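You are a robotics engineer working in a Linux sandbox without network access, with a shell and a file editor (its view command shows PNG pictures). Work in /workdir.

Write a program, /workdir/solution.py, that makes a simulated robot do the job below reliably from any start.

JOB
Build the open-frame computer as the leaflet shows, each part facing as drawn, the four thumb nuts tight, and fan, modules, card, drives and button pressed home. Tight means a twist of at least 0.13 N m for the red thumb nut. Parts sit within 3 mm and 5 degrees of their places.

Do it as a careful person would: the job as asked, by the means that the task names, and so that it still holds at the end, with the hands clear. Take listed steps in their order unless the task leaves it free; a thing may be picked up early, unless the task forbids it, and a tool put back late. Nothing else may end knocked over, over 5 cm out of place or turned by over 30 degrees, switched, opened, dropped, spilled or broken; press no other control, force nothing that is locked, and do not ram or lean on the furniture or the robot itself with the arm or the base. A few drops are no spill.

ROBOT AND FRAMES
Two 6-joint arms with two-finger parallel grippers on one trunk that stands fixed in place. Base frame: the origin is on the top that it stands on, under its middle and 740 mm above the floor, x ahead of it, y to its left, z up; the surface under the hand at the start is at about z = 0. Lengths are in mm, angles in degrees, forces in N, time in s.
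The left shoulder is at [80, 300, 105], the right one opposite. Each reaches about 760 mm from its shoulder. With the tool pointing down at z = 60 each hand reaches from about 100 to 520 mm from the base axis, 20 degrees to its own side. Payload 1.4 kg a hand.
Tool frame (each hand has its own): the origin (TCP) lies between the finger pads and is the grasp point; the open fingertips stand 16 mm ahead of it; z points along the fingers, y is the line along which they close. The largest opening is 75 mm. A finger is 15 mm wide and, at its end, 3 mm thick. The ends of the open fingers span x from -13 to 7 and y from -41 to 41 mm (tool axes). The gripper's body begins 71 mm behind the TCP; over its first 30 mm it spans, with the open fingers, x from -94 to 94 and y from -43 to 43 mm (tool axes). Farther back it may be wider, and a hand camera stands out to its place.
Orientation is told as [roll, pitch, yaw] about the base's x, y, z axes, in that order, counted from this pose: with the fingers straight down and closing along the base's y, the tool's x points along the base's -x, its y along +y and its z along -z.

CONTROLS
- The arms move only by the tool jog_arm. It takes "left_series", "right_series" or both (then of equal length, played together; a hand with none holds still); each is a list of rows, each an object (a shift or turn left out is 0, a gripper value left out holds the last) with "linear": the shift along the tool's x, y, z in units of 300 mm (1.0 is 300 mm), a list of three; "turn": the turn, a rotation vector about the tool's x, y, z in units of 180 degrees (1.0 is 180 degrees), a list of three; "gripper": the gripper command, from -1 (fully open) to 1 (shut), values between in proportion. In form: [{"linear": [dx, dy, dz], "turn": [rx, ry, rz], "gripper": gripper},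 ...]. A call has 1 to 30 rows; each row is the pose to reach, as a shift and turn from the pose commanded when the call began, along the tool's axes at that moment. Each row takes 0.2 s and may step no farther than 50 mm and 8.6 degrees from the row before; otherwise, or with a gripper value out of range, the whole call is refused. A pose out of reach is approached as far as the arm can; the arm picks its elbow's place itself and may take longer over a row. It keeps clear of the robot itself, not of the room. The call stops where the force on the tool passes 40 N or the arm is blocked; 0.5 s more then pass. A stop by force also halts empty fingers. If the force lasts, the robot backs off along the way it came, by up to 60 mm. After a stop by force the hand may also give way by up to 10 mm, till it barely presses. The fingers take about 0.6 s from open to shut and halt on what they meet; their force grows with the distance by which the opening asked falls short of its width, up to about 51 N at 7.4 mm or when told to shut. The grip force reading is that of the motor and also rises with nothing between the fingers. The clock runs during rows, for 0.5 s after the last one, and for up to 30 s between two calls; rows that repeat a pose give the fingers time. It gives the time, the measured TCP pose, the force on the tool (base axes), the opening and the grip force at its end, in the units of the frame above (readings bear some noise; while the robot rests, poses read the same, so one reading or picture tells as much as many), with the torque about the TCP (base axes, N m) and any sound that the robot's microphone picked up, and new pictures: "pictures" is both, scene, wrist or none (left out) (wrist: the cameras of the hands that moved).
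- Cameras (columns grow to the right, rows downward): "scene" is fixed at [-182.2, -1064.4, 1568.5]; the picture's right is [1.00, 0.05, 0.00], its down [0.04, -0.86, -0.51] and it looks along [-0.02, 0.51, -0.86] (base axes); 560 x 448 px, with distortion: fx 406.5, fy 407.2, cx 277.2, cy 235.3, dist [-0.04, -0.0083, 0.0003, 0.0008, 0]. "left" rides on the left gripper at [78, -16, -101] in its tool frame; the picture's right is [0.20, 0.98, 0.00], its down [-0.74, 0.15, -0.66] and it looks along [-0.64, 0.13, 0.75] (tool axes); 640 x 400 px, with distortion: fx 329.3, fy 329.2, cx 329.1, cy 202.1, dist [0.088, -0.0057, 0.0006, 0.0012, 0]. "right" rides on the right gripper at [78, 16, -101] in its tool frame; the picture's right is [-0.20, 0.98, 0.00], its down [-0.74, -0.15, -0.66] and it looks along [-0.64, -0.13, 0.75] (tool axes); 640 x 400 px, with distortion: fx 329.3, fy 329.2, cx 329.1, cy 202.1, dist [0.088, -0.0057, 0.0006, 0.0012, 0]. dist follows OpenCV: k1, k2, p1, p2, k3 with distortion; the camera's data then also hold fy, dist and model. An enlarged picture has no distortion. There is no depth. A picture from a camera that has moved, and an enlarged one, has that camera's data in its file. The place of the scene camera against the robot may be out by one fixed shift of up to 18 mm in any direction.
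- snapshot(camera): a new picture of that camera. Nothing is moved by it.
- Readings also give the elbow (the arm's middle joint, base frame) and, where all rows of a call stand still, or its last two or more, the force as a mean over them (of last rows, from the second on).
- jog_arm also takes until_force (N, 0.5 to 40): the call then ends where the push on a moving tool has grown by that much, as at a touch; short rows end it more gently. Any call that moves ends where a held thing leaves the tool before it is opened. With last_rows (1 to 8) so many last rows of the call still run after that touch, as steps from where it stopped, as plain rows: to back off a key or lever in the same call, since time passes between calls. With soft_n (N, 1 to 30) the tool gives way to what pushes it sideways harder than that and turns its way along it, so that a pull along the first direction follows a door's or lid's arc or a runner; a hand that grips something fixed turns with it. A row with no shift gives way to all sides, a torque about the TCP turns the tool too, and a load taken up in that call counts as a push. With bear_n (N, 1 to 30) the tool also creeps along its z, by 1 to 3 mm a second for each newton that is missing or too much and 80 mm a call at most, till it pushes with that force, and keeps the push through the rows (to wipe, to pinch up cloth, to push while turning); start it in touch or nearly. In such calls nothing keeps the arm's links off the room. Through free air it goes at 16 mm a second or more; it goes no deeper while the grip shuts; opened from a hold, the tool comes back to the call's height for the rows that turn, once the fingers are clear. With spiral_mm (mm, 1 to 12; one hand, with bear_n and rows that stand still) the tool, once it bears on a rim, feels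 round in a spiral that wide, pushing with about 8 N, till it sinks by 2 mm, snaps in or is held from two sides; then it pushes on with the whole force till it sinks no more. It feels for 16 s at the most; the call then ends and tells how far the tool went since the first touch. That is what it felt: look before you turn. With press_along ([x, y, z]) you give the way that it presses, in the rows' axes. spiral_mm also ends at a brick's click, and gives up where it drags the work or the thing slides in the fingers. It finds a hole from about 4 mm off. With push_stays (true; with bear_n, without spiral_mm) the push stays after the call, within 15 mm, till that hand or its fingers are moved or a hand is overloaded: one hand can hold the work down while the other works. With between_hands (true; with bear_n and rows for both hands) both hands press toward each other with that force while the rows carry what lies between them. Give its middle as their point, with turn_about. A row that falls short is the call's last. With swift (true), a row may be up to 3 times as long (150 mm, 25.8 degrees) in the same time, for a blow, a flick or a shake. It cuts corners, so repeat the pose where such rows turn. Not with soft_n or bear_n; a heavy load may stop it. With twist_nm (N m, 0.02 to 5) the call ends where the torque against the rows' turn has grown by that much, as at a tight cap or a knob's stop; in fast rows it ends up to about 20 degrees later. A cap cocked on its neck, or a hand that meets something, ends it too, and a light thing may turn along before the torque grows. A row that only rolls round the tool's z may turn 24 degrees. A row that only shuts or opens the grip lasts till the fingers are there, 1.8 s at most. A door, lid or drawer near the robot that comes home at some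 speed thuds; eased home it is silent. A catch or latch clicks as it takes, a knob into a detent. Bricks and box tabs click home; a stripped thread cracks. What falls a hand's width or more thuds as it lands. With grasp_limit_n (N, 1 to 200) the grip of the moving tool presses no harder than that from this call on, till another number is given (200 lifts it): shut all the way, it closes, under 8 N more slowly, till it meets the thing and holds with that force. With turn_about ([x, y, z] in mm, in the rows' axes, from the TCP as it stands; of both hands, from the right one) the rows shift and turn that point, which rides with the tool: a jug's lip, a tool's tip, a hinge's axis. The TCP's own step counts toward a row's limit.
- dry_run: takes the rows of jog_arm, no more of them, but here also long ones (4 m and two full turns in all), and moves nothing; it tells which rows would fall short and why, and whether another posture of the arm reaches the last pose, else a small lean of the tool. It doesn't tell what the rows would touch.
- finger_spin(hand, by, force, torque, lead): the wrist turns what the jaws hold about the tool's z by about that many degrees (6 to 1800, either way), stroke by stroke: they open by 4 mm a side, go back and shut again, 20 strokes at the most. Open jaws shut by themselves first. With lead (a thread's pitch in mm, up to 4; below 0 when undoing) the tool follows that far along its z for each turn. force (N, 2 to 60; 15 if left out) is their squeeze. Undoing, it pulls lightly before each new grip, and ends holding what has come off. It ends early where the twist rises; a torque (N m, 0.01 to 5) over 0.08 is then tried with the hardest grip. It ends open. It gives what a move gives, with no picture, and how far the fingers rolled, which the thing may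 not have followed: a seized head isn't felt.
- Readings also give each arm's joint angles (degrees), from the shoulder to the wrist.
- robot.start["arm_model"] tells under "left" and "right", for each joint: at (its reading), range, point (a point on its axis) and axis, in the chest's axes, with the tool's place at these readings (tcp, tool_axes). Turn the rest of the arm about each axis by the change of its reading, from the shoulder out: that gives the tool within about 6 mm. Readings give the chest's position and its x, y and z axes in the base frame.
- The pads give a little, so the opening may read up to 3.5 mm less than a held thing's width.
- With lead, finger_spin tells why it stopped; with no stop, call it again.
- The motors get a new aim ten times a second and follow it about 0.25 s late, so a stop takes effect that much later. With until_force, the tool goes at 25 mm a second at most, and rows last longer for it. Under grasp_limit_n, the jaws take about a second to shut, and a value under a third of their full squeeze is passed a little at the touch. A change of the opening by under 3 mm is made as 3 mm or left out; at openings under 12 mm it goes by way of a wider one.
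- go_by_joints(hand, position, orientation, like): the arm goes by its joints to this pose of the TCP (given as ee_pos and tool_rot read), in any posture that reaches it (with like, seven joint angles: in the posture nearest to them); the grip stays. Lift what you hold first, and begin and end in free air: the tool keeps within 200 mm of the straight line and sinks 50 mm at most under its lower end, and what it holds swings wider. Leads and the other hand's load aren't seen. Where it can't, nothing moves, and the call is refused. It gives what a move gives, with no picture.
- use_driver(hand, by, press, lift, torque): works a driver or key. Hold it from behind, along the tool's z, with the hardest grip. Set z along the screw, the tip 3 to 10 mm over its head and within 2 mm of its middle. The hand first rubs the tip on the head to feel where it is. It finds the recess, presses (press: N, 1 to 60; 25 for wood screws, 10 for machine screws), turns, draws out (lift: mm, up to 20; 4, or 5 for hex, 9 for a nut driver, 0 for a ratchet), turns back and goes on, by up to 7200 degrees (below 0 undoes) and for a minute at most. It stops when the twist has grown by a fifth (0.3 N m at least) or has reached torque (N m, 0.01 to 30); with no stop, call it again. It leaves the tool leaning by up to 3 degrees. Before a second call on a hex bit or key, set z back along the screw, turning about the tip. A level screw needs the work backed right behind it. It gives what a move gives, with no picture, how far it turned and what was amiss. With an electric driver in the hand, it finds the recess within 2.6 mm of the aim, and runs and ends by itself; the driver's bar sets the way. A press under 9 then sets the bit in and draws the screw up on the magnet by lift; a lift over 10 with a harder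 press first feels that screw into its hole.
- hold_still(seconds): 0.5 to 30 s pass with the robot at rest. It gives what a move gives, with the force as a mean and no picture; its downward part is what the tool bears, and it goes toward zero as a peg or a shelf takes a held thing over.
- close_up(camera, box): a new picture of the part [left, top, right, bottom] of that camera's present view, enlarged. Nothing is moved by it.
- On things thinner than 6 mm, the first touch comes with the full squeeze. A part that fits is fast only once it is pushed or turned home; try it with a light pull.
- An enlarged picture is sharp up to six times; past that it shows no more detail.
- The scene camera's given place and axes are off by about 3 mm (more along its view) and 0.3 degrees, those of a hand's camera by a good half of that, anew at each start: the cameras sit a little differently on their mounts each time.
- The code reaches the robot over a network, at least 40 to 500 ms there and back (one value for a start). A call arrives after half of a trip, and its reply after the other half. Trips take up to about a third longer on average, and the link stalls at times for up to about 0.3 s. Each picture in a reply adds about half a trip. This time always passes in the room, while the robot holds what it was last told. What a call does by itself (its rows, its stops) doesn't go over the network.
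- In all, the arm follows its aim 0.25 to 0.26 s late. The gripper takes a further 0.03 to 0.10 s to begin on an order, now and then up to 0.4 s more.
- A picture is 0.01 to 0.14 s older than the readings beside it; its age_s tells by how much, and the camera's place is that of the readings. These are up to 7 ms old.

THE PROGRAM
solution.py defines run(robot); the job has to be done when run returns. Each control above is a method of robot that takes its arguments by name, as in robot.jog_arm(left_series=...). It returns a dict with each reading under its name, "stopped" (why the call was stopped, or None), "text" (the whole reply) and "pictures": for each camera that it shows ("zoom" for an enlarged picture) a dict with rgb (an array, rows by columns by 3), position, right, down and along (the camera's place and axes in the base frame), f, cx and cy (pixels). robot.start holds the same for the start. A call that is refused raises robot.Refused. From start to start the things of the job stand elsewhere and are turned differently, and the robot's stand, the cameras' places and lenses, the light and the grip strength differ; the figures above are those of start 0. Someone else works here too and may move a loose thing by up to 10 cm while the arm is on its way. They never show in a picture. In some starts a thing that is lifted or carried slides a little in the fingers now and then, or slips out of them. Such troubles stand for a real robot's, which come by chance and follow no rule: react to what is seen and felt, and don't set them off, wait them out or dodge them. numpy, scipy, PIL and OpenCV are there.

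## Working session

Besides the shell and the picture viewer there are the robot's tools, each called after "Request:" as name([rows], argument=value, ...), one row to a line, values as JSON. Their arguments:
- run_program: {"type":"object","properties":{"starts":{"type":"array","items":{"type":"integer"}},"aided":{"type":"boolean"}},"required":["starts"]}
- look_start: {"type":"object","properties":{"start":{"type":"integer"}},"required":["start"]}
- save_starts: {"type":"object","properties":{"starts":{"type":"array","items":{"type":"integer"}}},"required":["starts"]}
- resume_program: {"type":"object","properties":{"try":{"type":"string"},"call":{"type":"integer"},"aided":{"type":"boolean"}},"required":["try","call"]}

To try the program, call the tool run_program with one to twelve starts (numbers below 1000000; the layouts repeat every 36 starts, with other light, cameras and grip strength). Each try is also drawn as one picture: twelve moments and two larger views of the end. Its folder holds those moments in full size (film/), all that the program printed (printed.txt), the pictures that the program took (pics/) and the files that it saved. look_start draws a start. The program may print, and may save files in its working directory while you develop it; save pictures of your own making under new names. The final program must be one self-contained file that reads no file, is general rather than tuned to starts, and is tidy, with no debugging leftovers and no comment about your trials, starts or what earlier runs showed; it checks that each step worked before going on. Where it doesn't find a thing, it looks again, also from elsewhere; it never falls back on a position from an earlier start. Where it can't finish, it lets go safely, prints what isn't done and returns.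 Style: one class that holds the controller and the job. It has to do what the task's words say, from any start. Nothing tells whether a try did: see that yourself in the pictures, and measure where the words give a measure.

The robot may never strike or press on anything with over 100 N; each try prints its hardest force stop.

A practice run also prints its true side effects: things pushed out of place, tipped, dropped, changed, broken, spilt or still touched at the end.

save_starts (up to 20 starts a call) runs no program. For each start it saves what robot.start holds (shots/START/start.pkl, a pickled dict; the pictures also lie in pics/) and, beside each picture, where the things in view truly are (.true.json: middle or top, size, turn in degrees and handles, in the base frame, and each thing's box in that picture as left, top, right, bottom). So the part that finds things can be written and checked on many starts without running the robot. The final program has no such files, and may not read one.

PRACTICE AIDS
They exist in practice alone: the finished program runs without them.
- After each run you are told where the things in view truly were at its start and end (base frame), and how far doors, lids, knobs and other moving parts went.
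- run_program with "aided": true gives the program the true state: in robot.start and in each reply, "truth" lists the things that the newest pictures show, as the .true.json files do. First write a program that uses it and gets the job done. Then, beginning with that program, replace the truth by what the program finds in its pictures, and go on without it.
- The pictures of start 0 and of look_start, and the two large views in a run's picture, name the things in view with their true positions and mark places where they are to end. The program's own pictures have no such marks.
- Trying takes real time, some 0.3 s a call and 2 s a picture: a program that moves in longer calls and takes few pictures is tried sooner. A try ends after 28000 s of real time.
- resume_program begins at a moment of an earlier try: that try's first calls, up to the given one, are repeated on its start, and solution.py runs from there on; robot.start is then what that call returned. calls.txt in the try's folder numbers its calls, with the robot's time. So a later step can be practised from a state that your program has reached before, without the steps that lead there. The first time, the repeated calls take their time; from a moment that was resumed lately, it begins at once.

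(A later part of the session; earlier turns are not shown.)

View /tmp/m.png

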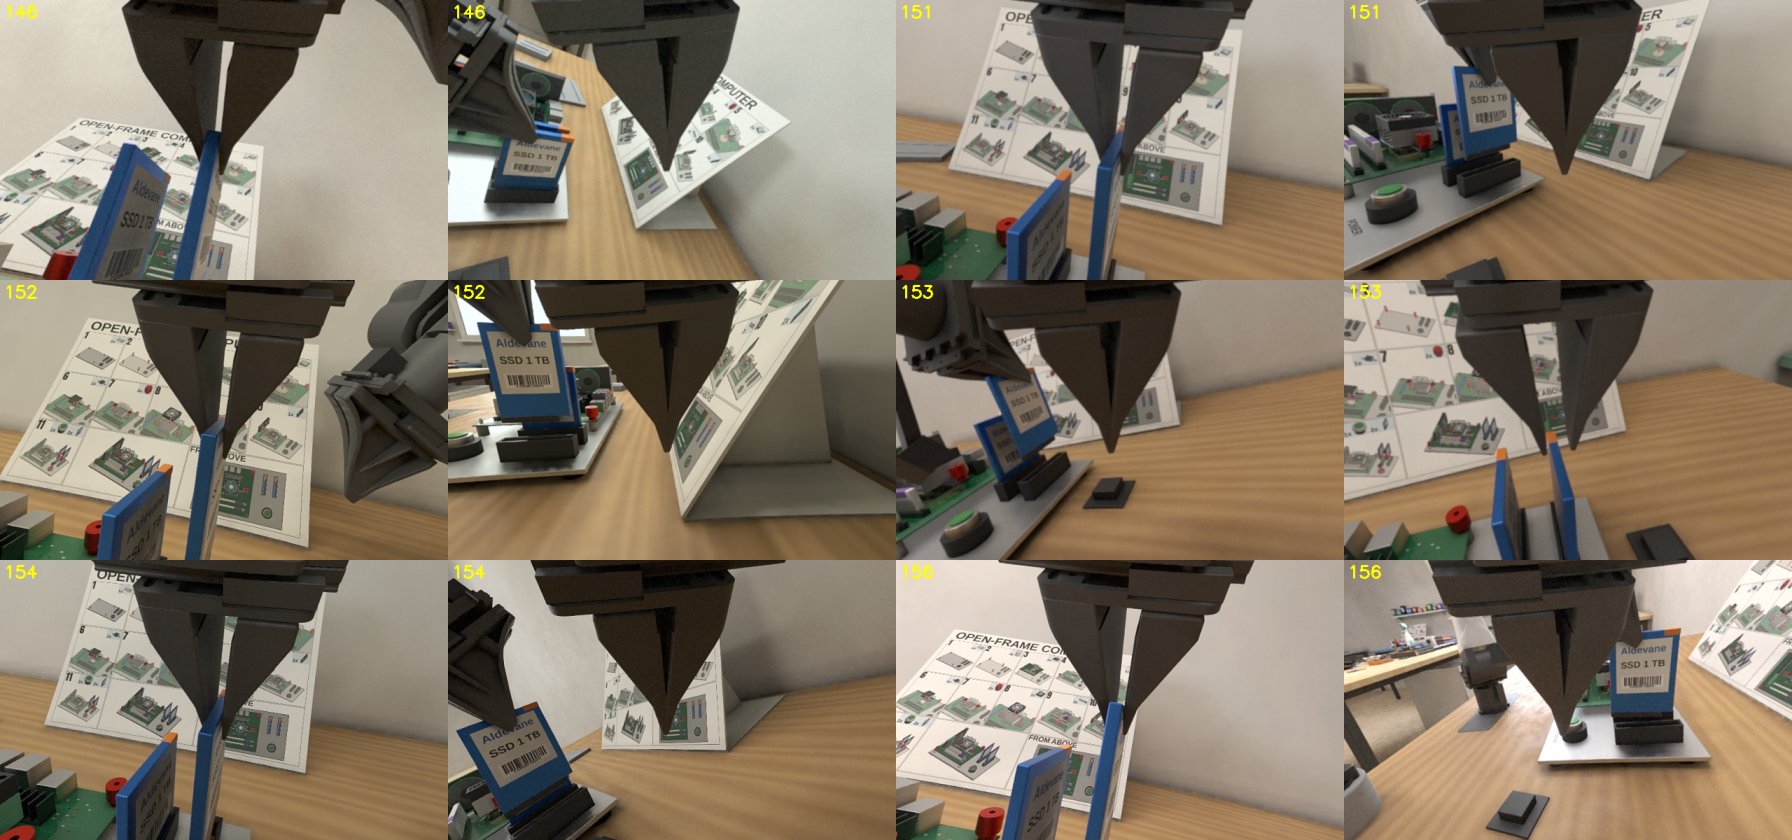

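View /workdir/runs/058_start146/film.png

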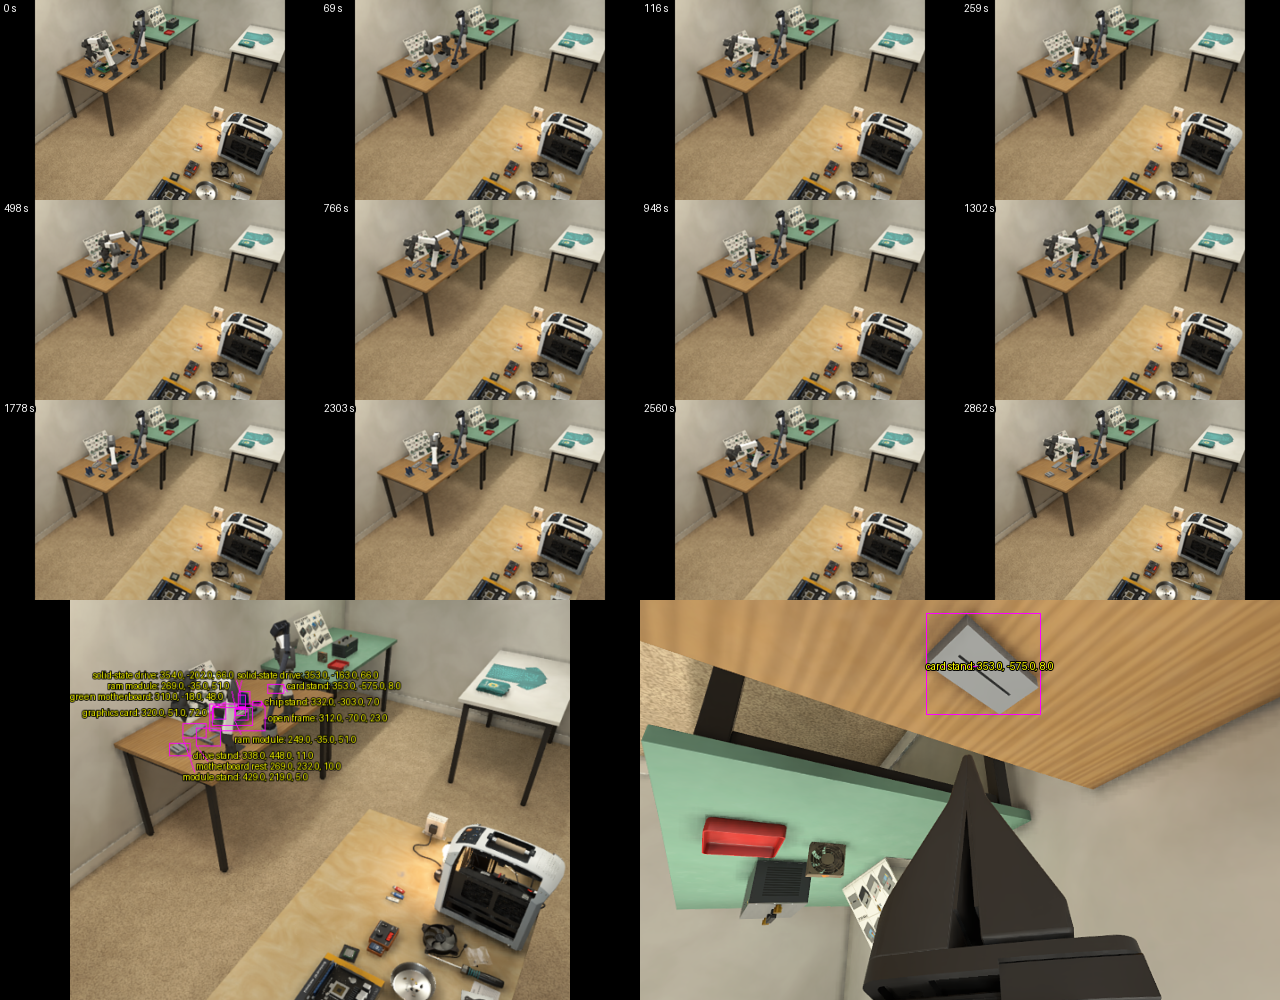

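```bash
cd /workdir; head -c 900 runs/058_start146/calls.txt; echo; for d in runs/058_*; do echo $d snaps $(grep -ci snap\\b $d/calls.txt) thud $(grep -ci thud $d/calls.txt) pop $(grep -ci pop $d/calls.txt); cat $d/printed.txt; done
```

```text
1 0.9 s go_by_joints
2 1.2 s close_up
3 4.3 s jog_arm
4 5.7 s jog_arm
5 6.7 s go_by_joints
6 7.1 s dry_run
7 11.3 s jog_arm
8 12.3 s go_by_joints
9 12.6 s close_up
10 15.7 s jog_arm
11 17.1 s jog_arm
12 18.2 s go_by_joints
13 18.5 s dry_run
14 22.7 s jog_arm
15 23.7 s go_by_joints
16 24.1 s dry_run
17 28.1 s jog_arm
18 28.4 s snapshot
19 29.5 s go_by_joints
20 29.9 s dry_run
21 33.3 s jog_arm
22 33.6 s snapshot
23 34.7 s go_by_joints
24 35.0 s dry_run
25 38.4 s jog_arm
26 38.7 s snapshot
27 39.9 s go_by_joints
28 40.2 s dry_run
29 43.6 s jog_arm
30 43.9 s snapshot
31 45.1 s go_by_joints
32 45.4 s dry_run
33 48.8 s jog_arm
34 49.1 s snapshot
35 50.2 s go_by_joints
36 50.6 s dry_run
37 54.0 s jog_arm
38 54.3 s snapshot
39 55.5 s go_by_joints
40 55.8 s dry_run
41 59.2 s jog_arm
42 59.5 s snapshot
43 60.7 s go_by_joints
44 61.7 s go_by_joints
45 62.0 s dry_run
46 68.9 s jog_arm
47 70.5 s jog
runs/058_start146 snaps 0 thud 0 pop 0
spacer: it is not where it was seen
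The computer is built.
runs/058_start151 snaps 0 thud 0 pop 0
The computer is built.
runs/058_start152 snaps 0 thud 0 pop 0
nut: it is not where it was seen
drive: it is not where it was seen
The computer is built.
runs/058_start153 snaps 0 thud 0 pop 0
drive: no way to it
The computer is built.
runs/058_start154 snaps 0 thud 0 pop 0
The computer is built.
runs/058_start156 snaps 0 thud 0 pop 0
The computer is built.
```

Request:
run_program(starts=[165,168,169,170,171,172])

```text
start 165: the program ran to its end; ended at 2723 s after 1570 calls; force stops 0; side effects: none; picture: runs/059_start165/film.png
truly, at the start (base frame, mm): open frame middle [304.0, 52.0, 23.0], turned -88.0 degrees; green motherboard middle [305.0, 353.0, 36.0], turned -89.0 degrees; white spacer middle [496.0, -165.0, 8.0], turned 57.0 degrees; white spacer middle [415.0, -162.0, 8.0], turned 138.0 degrees; cpu chip middle [282.0, -230.0, 16.0], turned -76.0 degrees; heat sink middle [179.0, -282.0, 18.0], turned 96.0 degrees; red thumb nut middle [393.0, -204.0, 10.0], turned -73.0 degrees; red thumb nut middle [389.0, -319.0, 10.0], turned -37.0 degrees; heat sink fan middle [272.0, 607.0, 8.0], turned 88.0 degrees; ram module middle [529.0, 335.0, 21.0], turned -121.0 degrees; ram module middle [562.0, 315.0, 21.0], turned -121.0 degrees; graphics card middle [280.0, -466.0, 42.0], turned -117.0 degrees; solid-state drive middle [409.0, 527.0, 54.0], turned -111.0 degrees; start button middle [483.0, -120.0, 12.0], turned 91.0 degrees; motherboard rest middle [305.0, 353.0, 10.0], turned -89.0 degrees; chip stand middle [282.0, -230.0, 7.0], turned -76.0 degrees
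truly, at the end (base frame, mm): open frame middle [303.0, 52.0, 23.0], turned -88.0 degrees; green motherboard middle [301.0, 104.0, 48.0], turned -88.0 degrees; white spacer middle [381.0, 12.0, 24.0], turned -142.0 degrees; heat sink middle [309.0, 83.0, 59.0], turned -89.0 degrees; red thumb nut middle [382.0, 12.0, 44.0], turned -134.0 degrees; red thumb nut middle [312.0, 27.0, 58.0], turned -4.0 degrees; heat sink fan middle [309.0, 83.0, 79.0], turned 1.0 degrees; ram module middle [240.0, 86.0, 51.0], turned -88.0 degrees; ram module middle [260.0, 86.0, 51.0], turned -88.0 degrees; graphics card middle [310.0, 173.0, 72.0], turned -88.0 degrees; solid-state drive middle [346.0, -40.0, 66.0], turned -89.0 degrees; solid-state drive middle [348.0, -80.0, 66.0], turned -88.0 degrees; start button middle [252.0, -63.0, 30.0], turned 170.0 degrees; card stand middle [284.0, -470.0, 8.0], turned -117.0 degrees; motherboard rest middle [305.0, 353.0, 10.0], turned -89.0 degrees; chip stand middle [283.0, -230.0, 7.0], turned -76.0 degrees
The computer is built.

start 168: the program ran to its end; ended at 2360 s after 1388 calls; force stops 0; side effects: none; picture: runs/059_start168/film.png
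truly, at the start (base frame, mm): open frame middle [292.0, 157.0, 23.0], turned -89.0 degrees; green motherboard middle [303.0, 445.0, 36.0], turned -90.0 degrees; cpu chip middle [416.0, -68.0, 16.0], turned -68.0 degrees; heat sink middle [315.0, -212.0, 18.0], turned -88.0 degrees; red thumb nut middle [433.0, 104.0, 10.0], turned -19.0 degrees; heat sink fan middle [167.0, 610.0, 8.0], turned -93.0 degrees; ram module middle [444.0, 440.0, 21.0], turned -78.0 degrees; ram module middle [481.0, 449.0, 21.0], turned -78.0 degrees; graphics card middle [302.0, -336.0, 42.0], turned -76.0 degrees; solid-state drive middle [418.0, 633.0, 54.0], turned -104.0 degrees; solid-state drive middle [428.0, 672.0, 54.0], turned -104.0 degrees; start button middle [452.0, -306.0, 12.0], turned 116.0 degrees; card stand middle [305.0, -337.0, 8.0], turned -76.0 degrees; module stand middle [463.0, 445.0, 5.0], turned -78.0 degrees; chip stand middle [416.0, -68.0, 7.0], turned -68.0 degrees; computer leaflet middle [611.0, 113.0, 133.0], turned -89.0 degrees
truly, at the end (base frame, mm): open frame middle [292.0, 157.0, 23.0], turned -89.0 degrees; green motherboard middle [303.0, 445.0, 36.0], turned -90.0 degrees; white spacer middle [348.0, -70.0, 8.0], turned 17.0 degrees; cpu chip middle [416.0, -68.0, 16.0], turned -68.0 degrees; heat sink middle [315.0, -212.0, 18.0], turned -88.0 degrees; red thumb nut middle [477.0, -15.0, 10.0], turned 115.0 degrees; red thumb nut middle [190.0, -170.0, 10.0], turned -30.0 degrees; red thumb nut middle [252.0, -170.0, 10.0], turned -52.0 degrees; heat sink fan middle [167.0, 610.0, 8.0], turned -93.0 degrees; ram module middle [444.0, 440.0, 21.0], turned -78.0 degrees; ram module middle [481.0, 449.0, 21.0], turned -78.0 degrees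; graphics card middle [302.0, -336.0, 42.0], turned -76.0 degrees; solid-state drive middle [428.0, 672.0, 54.0], turned -104.0 degrees; start button middle [452.0, -306.0, 12.0], turned 116.0 degrees; card stand middle [305.0, -337.0, 8.0], turned -76.0 degrees; module stand middle [463.0, 445.0, 5.0], turned -78.0 degrees
spacer: it is not where it was seen
spacer: it is not where it was seen
spacer: it is not where it was seen
spacer: it is not where it was seen
spacer: it is not where it was seen
spacer: it is not where it was seen
spacer: it is not where it was seen
spacer: it is not where it was seen
spacer: it is not where it was seen
spacer: it is out of reach
spacer: it is not where it was seen
spacer: it is not where it was seen
spacer: it is not where it was seen
spacer: it is not where it was seen
spacer: it is not where it was seen
spacer: it is not where it was seen
spacer: it is not where it was seen
spacer: it is not where it was seen
spacer: it is not where it was seen
spacer: it is not where it was seen
spacer: the arm is stuck
spacer: it is not where it was seen
spacer: it is not where it was seen
spacer: it is not where it was seen
spacer: it is not where it was seen
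spacer: it is not where it was seen
spacer: it is not where it was seen
spacer: it is not where it was seen
spacer: it is not where it was seen
Stopped at the spacer: it is not where it was seen. Not done: spacer, board, nut, nut, chip, sink, nut, nut, fan, module, module, card, button, drive, drive

start 169: the program ran to its end; ended at 3157 s after 2057 calls; force stops 0; side effects: none; picture: runs/059_start169/film.png
truly, at the start (base frame, mm): open frame middle [313.0, 240.0, 23.0], turned -90.0 degrees; green motherboard middle [304.0, 549.0, 36.0], turned -90.0 degrees; white spacer middle [554.0, -110.0, 8.0], turned 37.0 degrees; cpu chip middle [391.0, -12.0, 16.0], turned -70.0 degrees; heat sink middle [116.0, -70.0, 18.0], turned -176.0 degrees; red thumb nut middle [460.0, 193.0, 10.0], turned -158.0 degrees; heat sink fan middle [167.0, 771.0, 8.0], turned -39.0 degrees; ram module middle [472.0, 558.0, 21.0], turned -97.0 degrees; ram module middle [509.0, 553.0, 21.0], turned -97.0 degrees; graphics card middle [296.0, -211.0, 42.0], turned -71.0 degrees; solid-state drive middle [417.0, 701.0, 54.0], turned -101.0 degrees; solid-state drive middle [424.0, 740.0, 54.0], turned -101.0 degrees; start button middle [466.0, 144.0, 12.0], turned 138.0 degrees; card stand middle [300.0, -212.0, 8.0], turned -71.0 degrees; computer leaflet middle [621.0, 224.0, 133.0], turned -92.0 degrees; module stand middle [491.0, 556.0, 5.0], turned -97.0 degrees
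truly, at the end (base frame, mm): open frame middle [312.0, 240.0, 23.0], turned -90.0 degrees; green motherboard middle [311.0, 292.0, 48.0], turned -90.0 degrees; heat sink middle [319.0, 270.0, 59.0], turned 90.0 degrees; heat sink fan middle [319.0, 270.0, 79.0], turned -90.0 degrees; ram module middle [250.0, 276.0, 51.0], turned -90.0 degrees; ram module middle [270.0, 276.0, 51.0], turned -90.0 degrees; graphics card middle [501.0, -65.0, 11.0], turned 25.0 degrees; solid-state drive middle [417.0, 701.0, 54.0], turned -101.0 degrees; solid-state drive middle [424.0, 740.0, 54.0], turned -101.0 degrees; motherboard rest middle [304.0, 549.0, 10.0], turned -90.0 degrees; card stand middle [301.0, -211.0, 8.0], turned -71.0 degrees; module stand middle [493.0, 557.0, 5.0], turned -97.0 degrees; drive stand middle [420.0, 720.0, 11.0], turned -101.0 degrees
spacer: it is not where it was seen
sink: it slipped out of the fingers
card: it slipped out of the fingers
card: the fingers missed it
card: the fingers missed it
card: the fingers missed it
card: the fingers missed it
card: the fingers missed it
card: the fingers missed it
card: the fingers missed it
card: the fingers missed it
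card: the fingers missed it
card: the fingers missed it
card: the fingers missed it
card: the fingers missed it
card: the fingers missed it
card: the fingers missed it
card: the fingers missed it
card: the fingers missed it
card: the fingers missed it
card: the fingers missed it
card: the fingers missed it
Stopped at the card: the fingers missed it. Not done: card, button, drive, drive

start 170: the program ran to its end; ended at 4244 s after 2717 calls; force stops 0; side effects: none; picture: runs/059_start170/film.png
truly, at the start (base frame, mm): open frame middle [278.0, -251.0, 23.0], turned -87.0 degrees; green motherboard middle [268.0, 50.0, 36.0], turned -95.0 degrees; white spacer middle [287.0, -567.0, 8.0], turned -20.0 degrees; white spacer middle [185.0, -572.0, 8.0], turned 97.0 degrees; white spacer middle [212.0, -652.0, 8.0], turned 33.0 degrees; cpu chip middle [373.0, -505.0, 16.0], turned -84.0 degrees; heat sink middle [76.0, -458.0, 18.0], turned 1.0 degrees; red thumb nut middle [467.0, -262.0, 10.0], turned 179.0 degrees; red thumb nut middle [310.0, -528.0, 10.0], turned -22.0 degrees; red thumb nut middle [450.0, -537.0, 10.0], turned 28.0 degrees; heat sink fan middle [281.0, 225.0, 8.0], turned -174.0 degrees; ram module middle [478.0, 11.0, 21.0], turned -73.0 degrees; ram module middle [514.0, 22.0, 21.0], turned -73.0 degrees; graphics card middle [391.0, -739.0, 42.0], turned -101.0 degrees; solid-state drive middle [398.0, 239.0, 54.0], turned -62.0 degrees; solid-state drive middle [380.0, 275.0, 54.0], turned -62.0 degrees
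truly, at the end (base frame, mm): open frame middle [268.0, -256.0, 23.0], turned -91.0 degrees; green motherboard middle [268.0, -204.0, 48.0], turned -91.0 degrees; heat sink middle [276.0, -227.0, 59.0], turned 90.0 degrees; red thumb nut middle [345.0, -299.0, 44.0], turned 96.0 degrees; red thumb nut middle [277.0, -171.0, 58.0], turned -34.0 degrees; red thumb nut middle [276.0, -281.0, 58.0], turned 5.0 degrees; heat sink fan middle [276.0, -227.0, 79.0], turned 90.0 degrees; ram module middle [206.0, -220.0, 51.0], turned -91.0 degrees; ram module middle [226.0, -220.0, 51.0], turned -91.0 degrees; graphics card middle [281.0, -135.0, 73.0], turned -91.0 degrees; solid-state drive middle [307.0, -350.0, 66.0], turned -90.0 degrees; solid-state drive middle [307.0, -390.0, 66.0], turned -91.0 degrees; chip stand middle [373.0, -505.0, 7.0], turned -84.0 degrees; drive stand middle [401.0, 242.0, 11.0], turned -63.0 degrees; card stand middle [396.0, -744.0, 8.0], turned -101.0 degrees
nut: it is not where it was seen
module: it does not go in
module: it does not go in
module: it does not go in
module: it does not go in
module: it does not go in
module: it does not go in
module: it does not go in
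card: it slipped out of the fingers
drive: it does not snap in
drive: its place is out of reach with this grip
drive: it does not snap in
The computer is built.

start 171: the program ran to its end; ended at 3013 s after 1756 calls; force stops 0; side effects: none; picture: runs/059_start171/film.png
truly, at the start (base frame, mm): open frame middle [316.0, -160.0, 23.0], turned -89.0 degrees; green motherboard middle [286.0, 151.0, 36.0], turned -89.0 degrees; white spacer middle [454.0, -201.0, 8.0], turned 84.0 degrees; white spacer middle [372.0, -357.0, 8.0], turned -172.0 degrees; white spacer middle [470.0, -332.0, 8.0], turned 173.0 degrees; heat sink middle [243.0, -578.0, 18.0], turned 150.0 degrees; red thumb nut middle [485.0, -381.0, 10.0], turned 147.0 degrees; red thumb nut middle [408.0, -409.0, 10.0], turned 140.0 degrees; heat sink fan middle [83.0, 105.0, 8.0], turned 35.0 degrees; ram module middle [484.0, 145.0, 21.0], turned -62.0 degrees; ram module middle [518.0, 163.0, 21.0], turned -62.0 degrees; graphics card middle [417.0, -604.0, 42.0], turned -97.0 degrees; solid-state drive middle [328.0, 328.0, 54.0], turned -94.0 degrees; solid-state drive middle [331.0, 368.0, 54.0], turned -94.0 degrees; start button middle [472.0, -157.0, 12.0], turned -172.0 degrees; drive stand middle [329.0, 348.0, 11.0], turned -94.0 degrees
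truly, at the end (base frame, mm): open frame middle [316.0, -160.0, 23.0], turned -89.0 degrees; green motherboard middle [314.0, -107.0, 48.0], turned -89.0 degrees; white spacer middle [239.0, -204.0, 24.0], turned 171.0 degrees; heat sink middle [321.0, -130.0, 59.0], turned -89.0 degrees; red thumb nut middle [393.0, -200.0, 44.0], turned 130.0 degrees; red thumb nut middle [321.0, -74.0, 58.0], turned 72.0 degrees; red thumb nut middle [323.0, -184.0, 58.0], turned 85.0 degrees; heat sink fan middle [321.0, -130.0, 79.0], turned 92.0 degrees; ram module middle [252.0, -125.0, 51.0], turned -89.0 degrees; ram module middle [272.0, -124.0, 51.0], turned -89.0 degrees; graphics card middle [323.0, -38.0, 72.0], turned -89.0 degrees; solid-state drive middle [358.0, -252.0, 66.0], turned -89.0 degrees; solid-state drive middle [359.0, -292.0, 66.0], turned -88.0 degrees; start button middle [263.0, -274.0, 30.0], turned -175.0 degrees; chip stand middle [271.0, -380.0, 7.0], turned -85.0 degrees; drive stand middle [330.0, 349.0, 11.0], turned -94.0 degrees
The computer is built.

start 172: the program ran to its end; ended at 3088 s after 1652 calls; force stops 0; side effects: none; picture: runs/059_start172/film.png
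truly, at the start (base frame, mm): open frame middle [269.0, 88.0, 23.0], turned -89.0 degrees; green motherboard middle [291.0, 385.0, 36.0], turned -91.0 degrees; white spacer middle [520.0, -246.0, 8.0], turned -32.0 degrees; cpu chip middle [286.0, -167.0, 16.0], turned -76.0 degrees; heat sink middle [433.0, -184.0, 18.0], turned -72.0 degrees; heat sink fan middle [167.0, 562.0, 8.0], turned -180.0 degrees; ram module middle [482.0, 380.0, 21.0], turned -78.0 degrees; ram module middle [519.0, 388.0, 21.0], turned -78.0 degrees; graphics card middle [418.0, -376.0, 42.0], turned -106.0 degrees; solid-state drive middle [280.0, 562.0, 54.0], turned -113.0 degrees; solid-state drive middle [296.0, 599.0, 54.0], turned -113.0 degrees; card stand middle [420.0, -378.0, 8.0], turned -106.0 degrees; module stand middle [500.0, 384.0, 5.0], turned -78.0 degrees; computer leaflet middle [608.0, 65.0, 133.0], turned -93.0 degrees; drive stand middle [288.0, 581.0, 11.0], turned -113.0 degrees
truly, at the end (base frame, mm): open frame middle [269.0, 88.0, 23.0], turned -89.0 degrees; green motherboard middle [268.0, 140.0, 48.0], turned -89.0 degrees; white spacer middle [346.0, 47.0, 24.0], turned 28.0 degrees; heat sink middle [275.0, 118.0, 59.0], turned 91.0 degrees; red thumb nut middle [277.0, 64.0, 58.0], turned -134.0 degrees; red thumb nut middle [346.0, 47.0, 44.0], turned -126.0 degrees; heat sink fan middle [275.0, 118.0, 79.0], turned 91.0 degrees; ram module middle [206.0, 123.0, 51.0], turned -89.0 degrees; ram module middle [226.0, 124.0, 51.0], turned -89.0 degrees; graphics card middle [277.0, 210.0, 72.0], turned -89.0 degrees; solid-state drive middle [310.0, -4.0, 66.0], turned -89.0 degrees; solid-state drive middle [311.0, -44.0, 66.0], turned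 -89.0 degrees; motherboard rest middle [291.0, 385.0, 10.0], turned -91.0 degrees; drive stand middle [288.0, 582.0, 11.0], turned -113.0 degrees; card stand middle [420.0, -378.0, 8.0], turned -106.0 degrees; module stand middle [504.0, 384.0, 5.0], turned -78.0 degrees
chip: the fingers missed it
card: the fingers missed it
The computer is built.
```

```bash
cd /workdir; cat rng.py near.py; ls runs/059_start168/pics | grep png | wc -l; ls runs/059_start168/pics | grep png | sort -n | awk '{printf "%s ", $1}' | sed 's/.png//g' | head -c 6000
```

```text
"""rng.py RUN cols scale lo-hi ... : montage of a run's pictures by call number"""
import sys,glob,cv2,numpy as np
d=glob.glob('/workdir/runs/'+sys.argv[1]+'*')[0];c=int(sys.argv[2]);s=float(sys.argv[3]);R=[list(map(int,a.split('-'))) for a in sys.argv[4:]]
F=sorted((int(f.split('/')[-1].split('_')[0]),f) for f in glob.glob(d+'/pics/*.png'));ims=[]
for n,f in F:
    if any(r[0]<=n<=r[-1] for r in R):
        i=cv2.resize(cv2.imread(f)[::-1,::-1],(int(640*s),int(400*s)),interpolation=cv2.INTER_AREA);i=(255*(i/255)**.75).astype(np.uint8);cv2.putText(i,str(n),(3,16),0,.55,(0,255,255),2);ims.append(i)
ims+=[ims[0]*0]*(-len(ims)%c);cv2.imwrite('/tmp/m.png',np.vstack([np.hstack(ims[i:i+c]) for i in range(0,len(ims),c)]))
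"""near.py RUN x y z rad : lists pictures of a run whose middle ray passes near a point"""
import sys,glob,json,numpy as np
d=glob.glob('/workdir/runs/'+sys.argv[1]+'*')[0];p=np.array(sys.argv[2:5],float);rad=float(sys.argv[5]);out=[]
for f in sorted(glob.glob(d+'/pics/*zoom.json'),key=lambda f:int(f.split('/')[-1].split('_')[0])):
    j=json.load(open(f));r=np.array(j['right'])*(320-j['cx'])/j['f']+np.array(j['down'])*(200-j['cy'])/j['f']+j['along'];r/=np.linalg.norm(r);v=p-j['position']
    if np.linalg.norm(v-r*(v@r))<rad and 0<v@r<330: out.append(f.split('/')[-1].split('_')[0])
print(' '.join(out))
399
000_left 000_right 000_scene 002_zoom 011_zoom 022_left 027_left 032_left 036_left 041_left 046_left 050_left 058_left 063_left 067_left 072_left 077_left 081_left 086_left 091_left 101_right 105_right 110_right 114_right 119_right 123_right 128_right 135_right 140_right 144_right 149_right 153_right 158_right 162_right 166_right 172_left 173_right 180_left 181_zoom 182_zoom 189_left 194_left 195_zoom 202_left 203_zoom 205_zoom 207_zoom 210_zoom 219_left 220_right 221_zoom 222_zoom 225_zoom 226_zoom 231_zoom 232_zoom 237_zoom 238_zoom 244_zoom 245_zoom 251_zoom 252_zoom 257_zoom 258_zoom 261_zoom 262_zoom 272_left 273_zoom 274_zoom 281_right 285_left 286_zoom 290_left 291_zoom 296_right 300_right 301_zoom 310_left 311_zoom 312_zoom 318_left 324_right 325_zoom 330_left 331_zoom 335_right 341_right 345_left 346_zoom 351_left 352_zoom 356_right 362_right 363_zoom 374_left 375_zoom 376_zoom 392_left 398_right 399_zoom 403_right 404_zoom 409_right 413_right 414_zoom 422_left 423_zoom 424_zoom 431_right 435_right 439_left 440_zoom 447_right 448_zoom 458_left 459_zoom 460_zoom 467_right 471_left 475_right 476_zoom 480_right 481_zoom 486_right 490_right 491_zoom 499_left 500_zoom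 501_zoom 508_right 512_left 513_zoom 519_right 520_zoom 532_left 533_zoom 534_zoom 545_left 550_left 551_zoom 557_left 558_zoom 560_zoom 562_zoom 565_zoom 573_left 574_right 575_zoom 576_zoom 578_zoom 579_zoom 584_zoom 585_zoom 590_zoom 591_zoom 593_zoom 594_zoom 600_zoom 601_zoom 604_zoom 605_zoom 616_right 617_zoom 619_zoom 621_zoom 625_zoom 629_right 634_zoom 646_left 647_zoom 648_zoom 654_left 658_left 659_zoom 664_left 665_zoom 667_zoom 669_zoom 672_zoom 681_left 682_right 683_zoom 684_zoom 686_zoom 687_zoom 691_zoom 692_zoom 695_zoom 696_zoom 699_zoom 700_zoom 703_zoom 704_zoom 708_zoom 709_zoom 712_zoom 713_zoom 722_right 727_right 728_zoom 736_left 737_zoom 738_zoom 744_left 750_left 751_zoom 755_right 756_zoom 764_left 769_right 774_right 775_zoom 784_left 785_zoom 786_zoom 792_left 797_left 802_right 803_zoom 813_right 814_zoom 818_right 823_right 824_zoom 832_left 833_zoom 834_zoom 842_right 851_right 855_right 856_zoom 865_left 866_zoom 867_zoom 873_left 878_left 879_zoom 884_right 885_zoom 890_right 895_right 896_zoom 906_left 907_zoom 908_zoom 914_right 918_right 922_left 932_left 933_zoom 937_left 938_zoom 942_right 947_right 948_zoom 960_left 961_zoom 962_zoom 968_left 972_right 973_zoom 978_left 979_zoom 983_right 987_right 988_zoom 997_left 998_zoom 999_zoom 1005_left 1009_right 1010_zoom 1014_right 1015_zoom 1019_right 1024_right 1025_zoom 1034_left 1035_zoom 1036_zoom 1042_left 1047_right 1048_zoom 1052_right 1053_zoom 1057_right 1061_right 1062_zoom 1070_left 1071_zoom 1072_zoom 1078_right 1082_left 1087_left 1088_zoom 1093_left 1094_zoom 1098_right 1103_right 1104_zoom 1115_left 1116_zoom 1117_zoom 1128_left 1132_right 1133_zoom 1137_right 1138_zoom 1142_right 1146_right 1167_right 1168_zoom 1169_zoom 1175_left 1179_right 1180_zoom 1184_right 1185_zoom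 1190_left 1195_right 1196_zoom 1200_right 1201_zoom 1205_left 1209_right 1210_zoom 1214_right 1215_zoom 1221_left 1225_right 1229_right 1230_zoom 1239_left 1240_zoom 1241_zoom 1247_left 1251_right 1252_zoom 1256_left 1257_zoom 1261_right 1265_right 1266_zoom 1274_left 1275_zoom 1276_zoom 1283_right 1287_left 1288_zoom 1292_right 1293_zoom 1301_left 1302_zoom 1303_zoom 1309_left 1314_left 1318_right 1319_zoom 1323_right 1324_zoom 1328_right 1332_right 1333_zoom 1341_left 1342_zoom 1343_zoom 1350_left 1354_right 1358_right 1359_zoom 1367_left 1368_zoom 1369_zoom 1375_left 1379_right 1380_zoom 1384_right 1385_zoom 1390_right 1394_left 1395_zoom 1399_right 1400_zoom 1409_left 1410_zoom 1411_zoom 1418_left 1422_right 1423_zoom 1427_right 1428_zoom 1432_right 1436_left 1437_zoom 1441_right 1442_zoom 1450_left 1451_zoom 1452_zoom 
```

View /workdir/runs/059_start168/film.png

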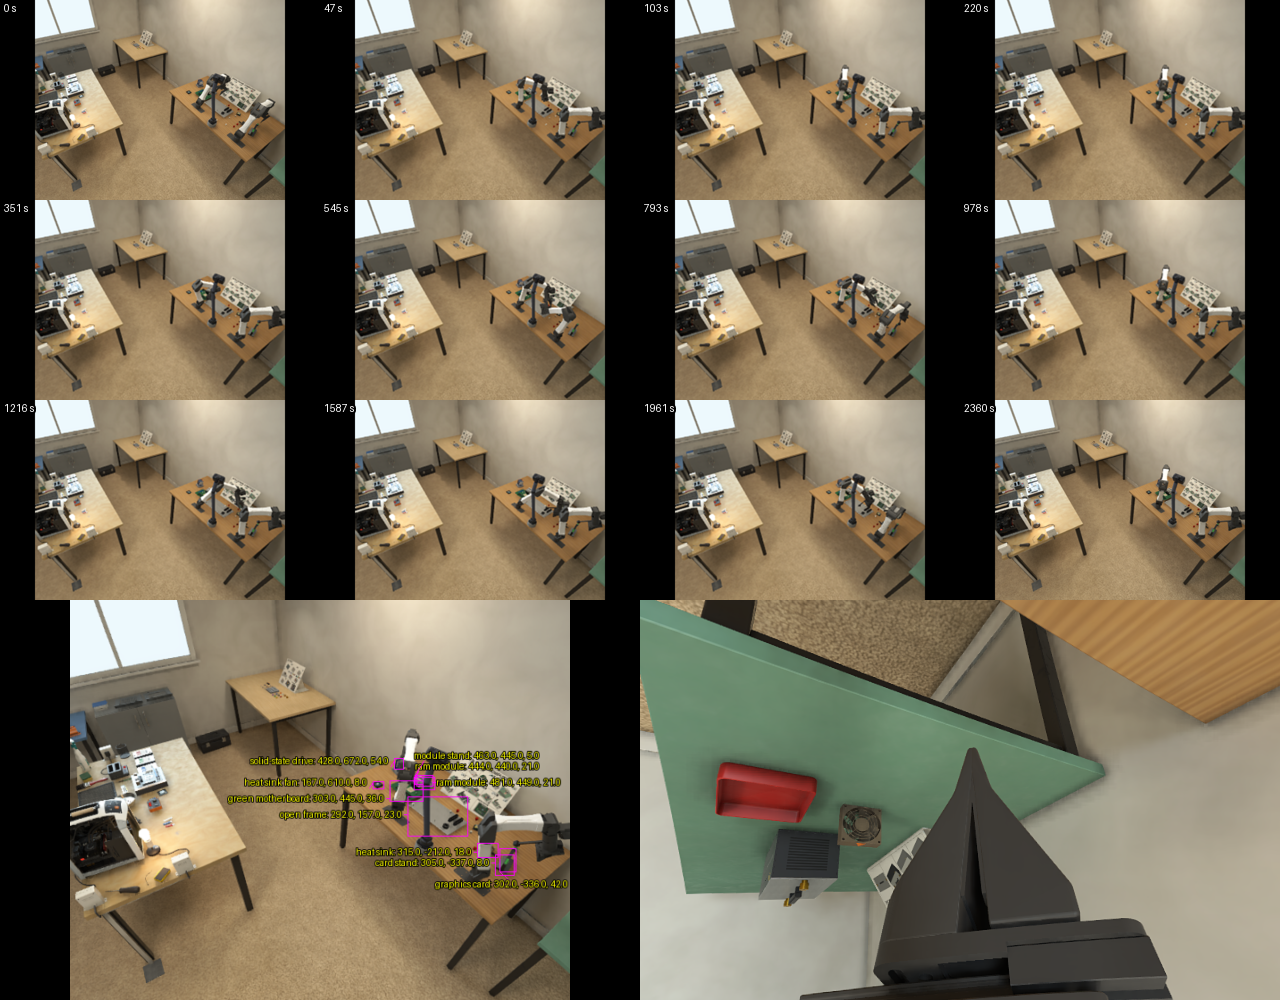

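```bash
cd /workdir; python rng.py 059_start168 5 .56 180-195 272-363; cp /tmp/m.png /tmp/a.png; python rng.py 059_start168 5 .56 1239-1343; cp /tmp/m.png /tmp/b.png
```

```text
(no output)
```

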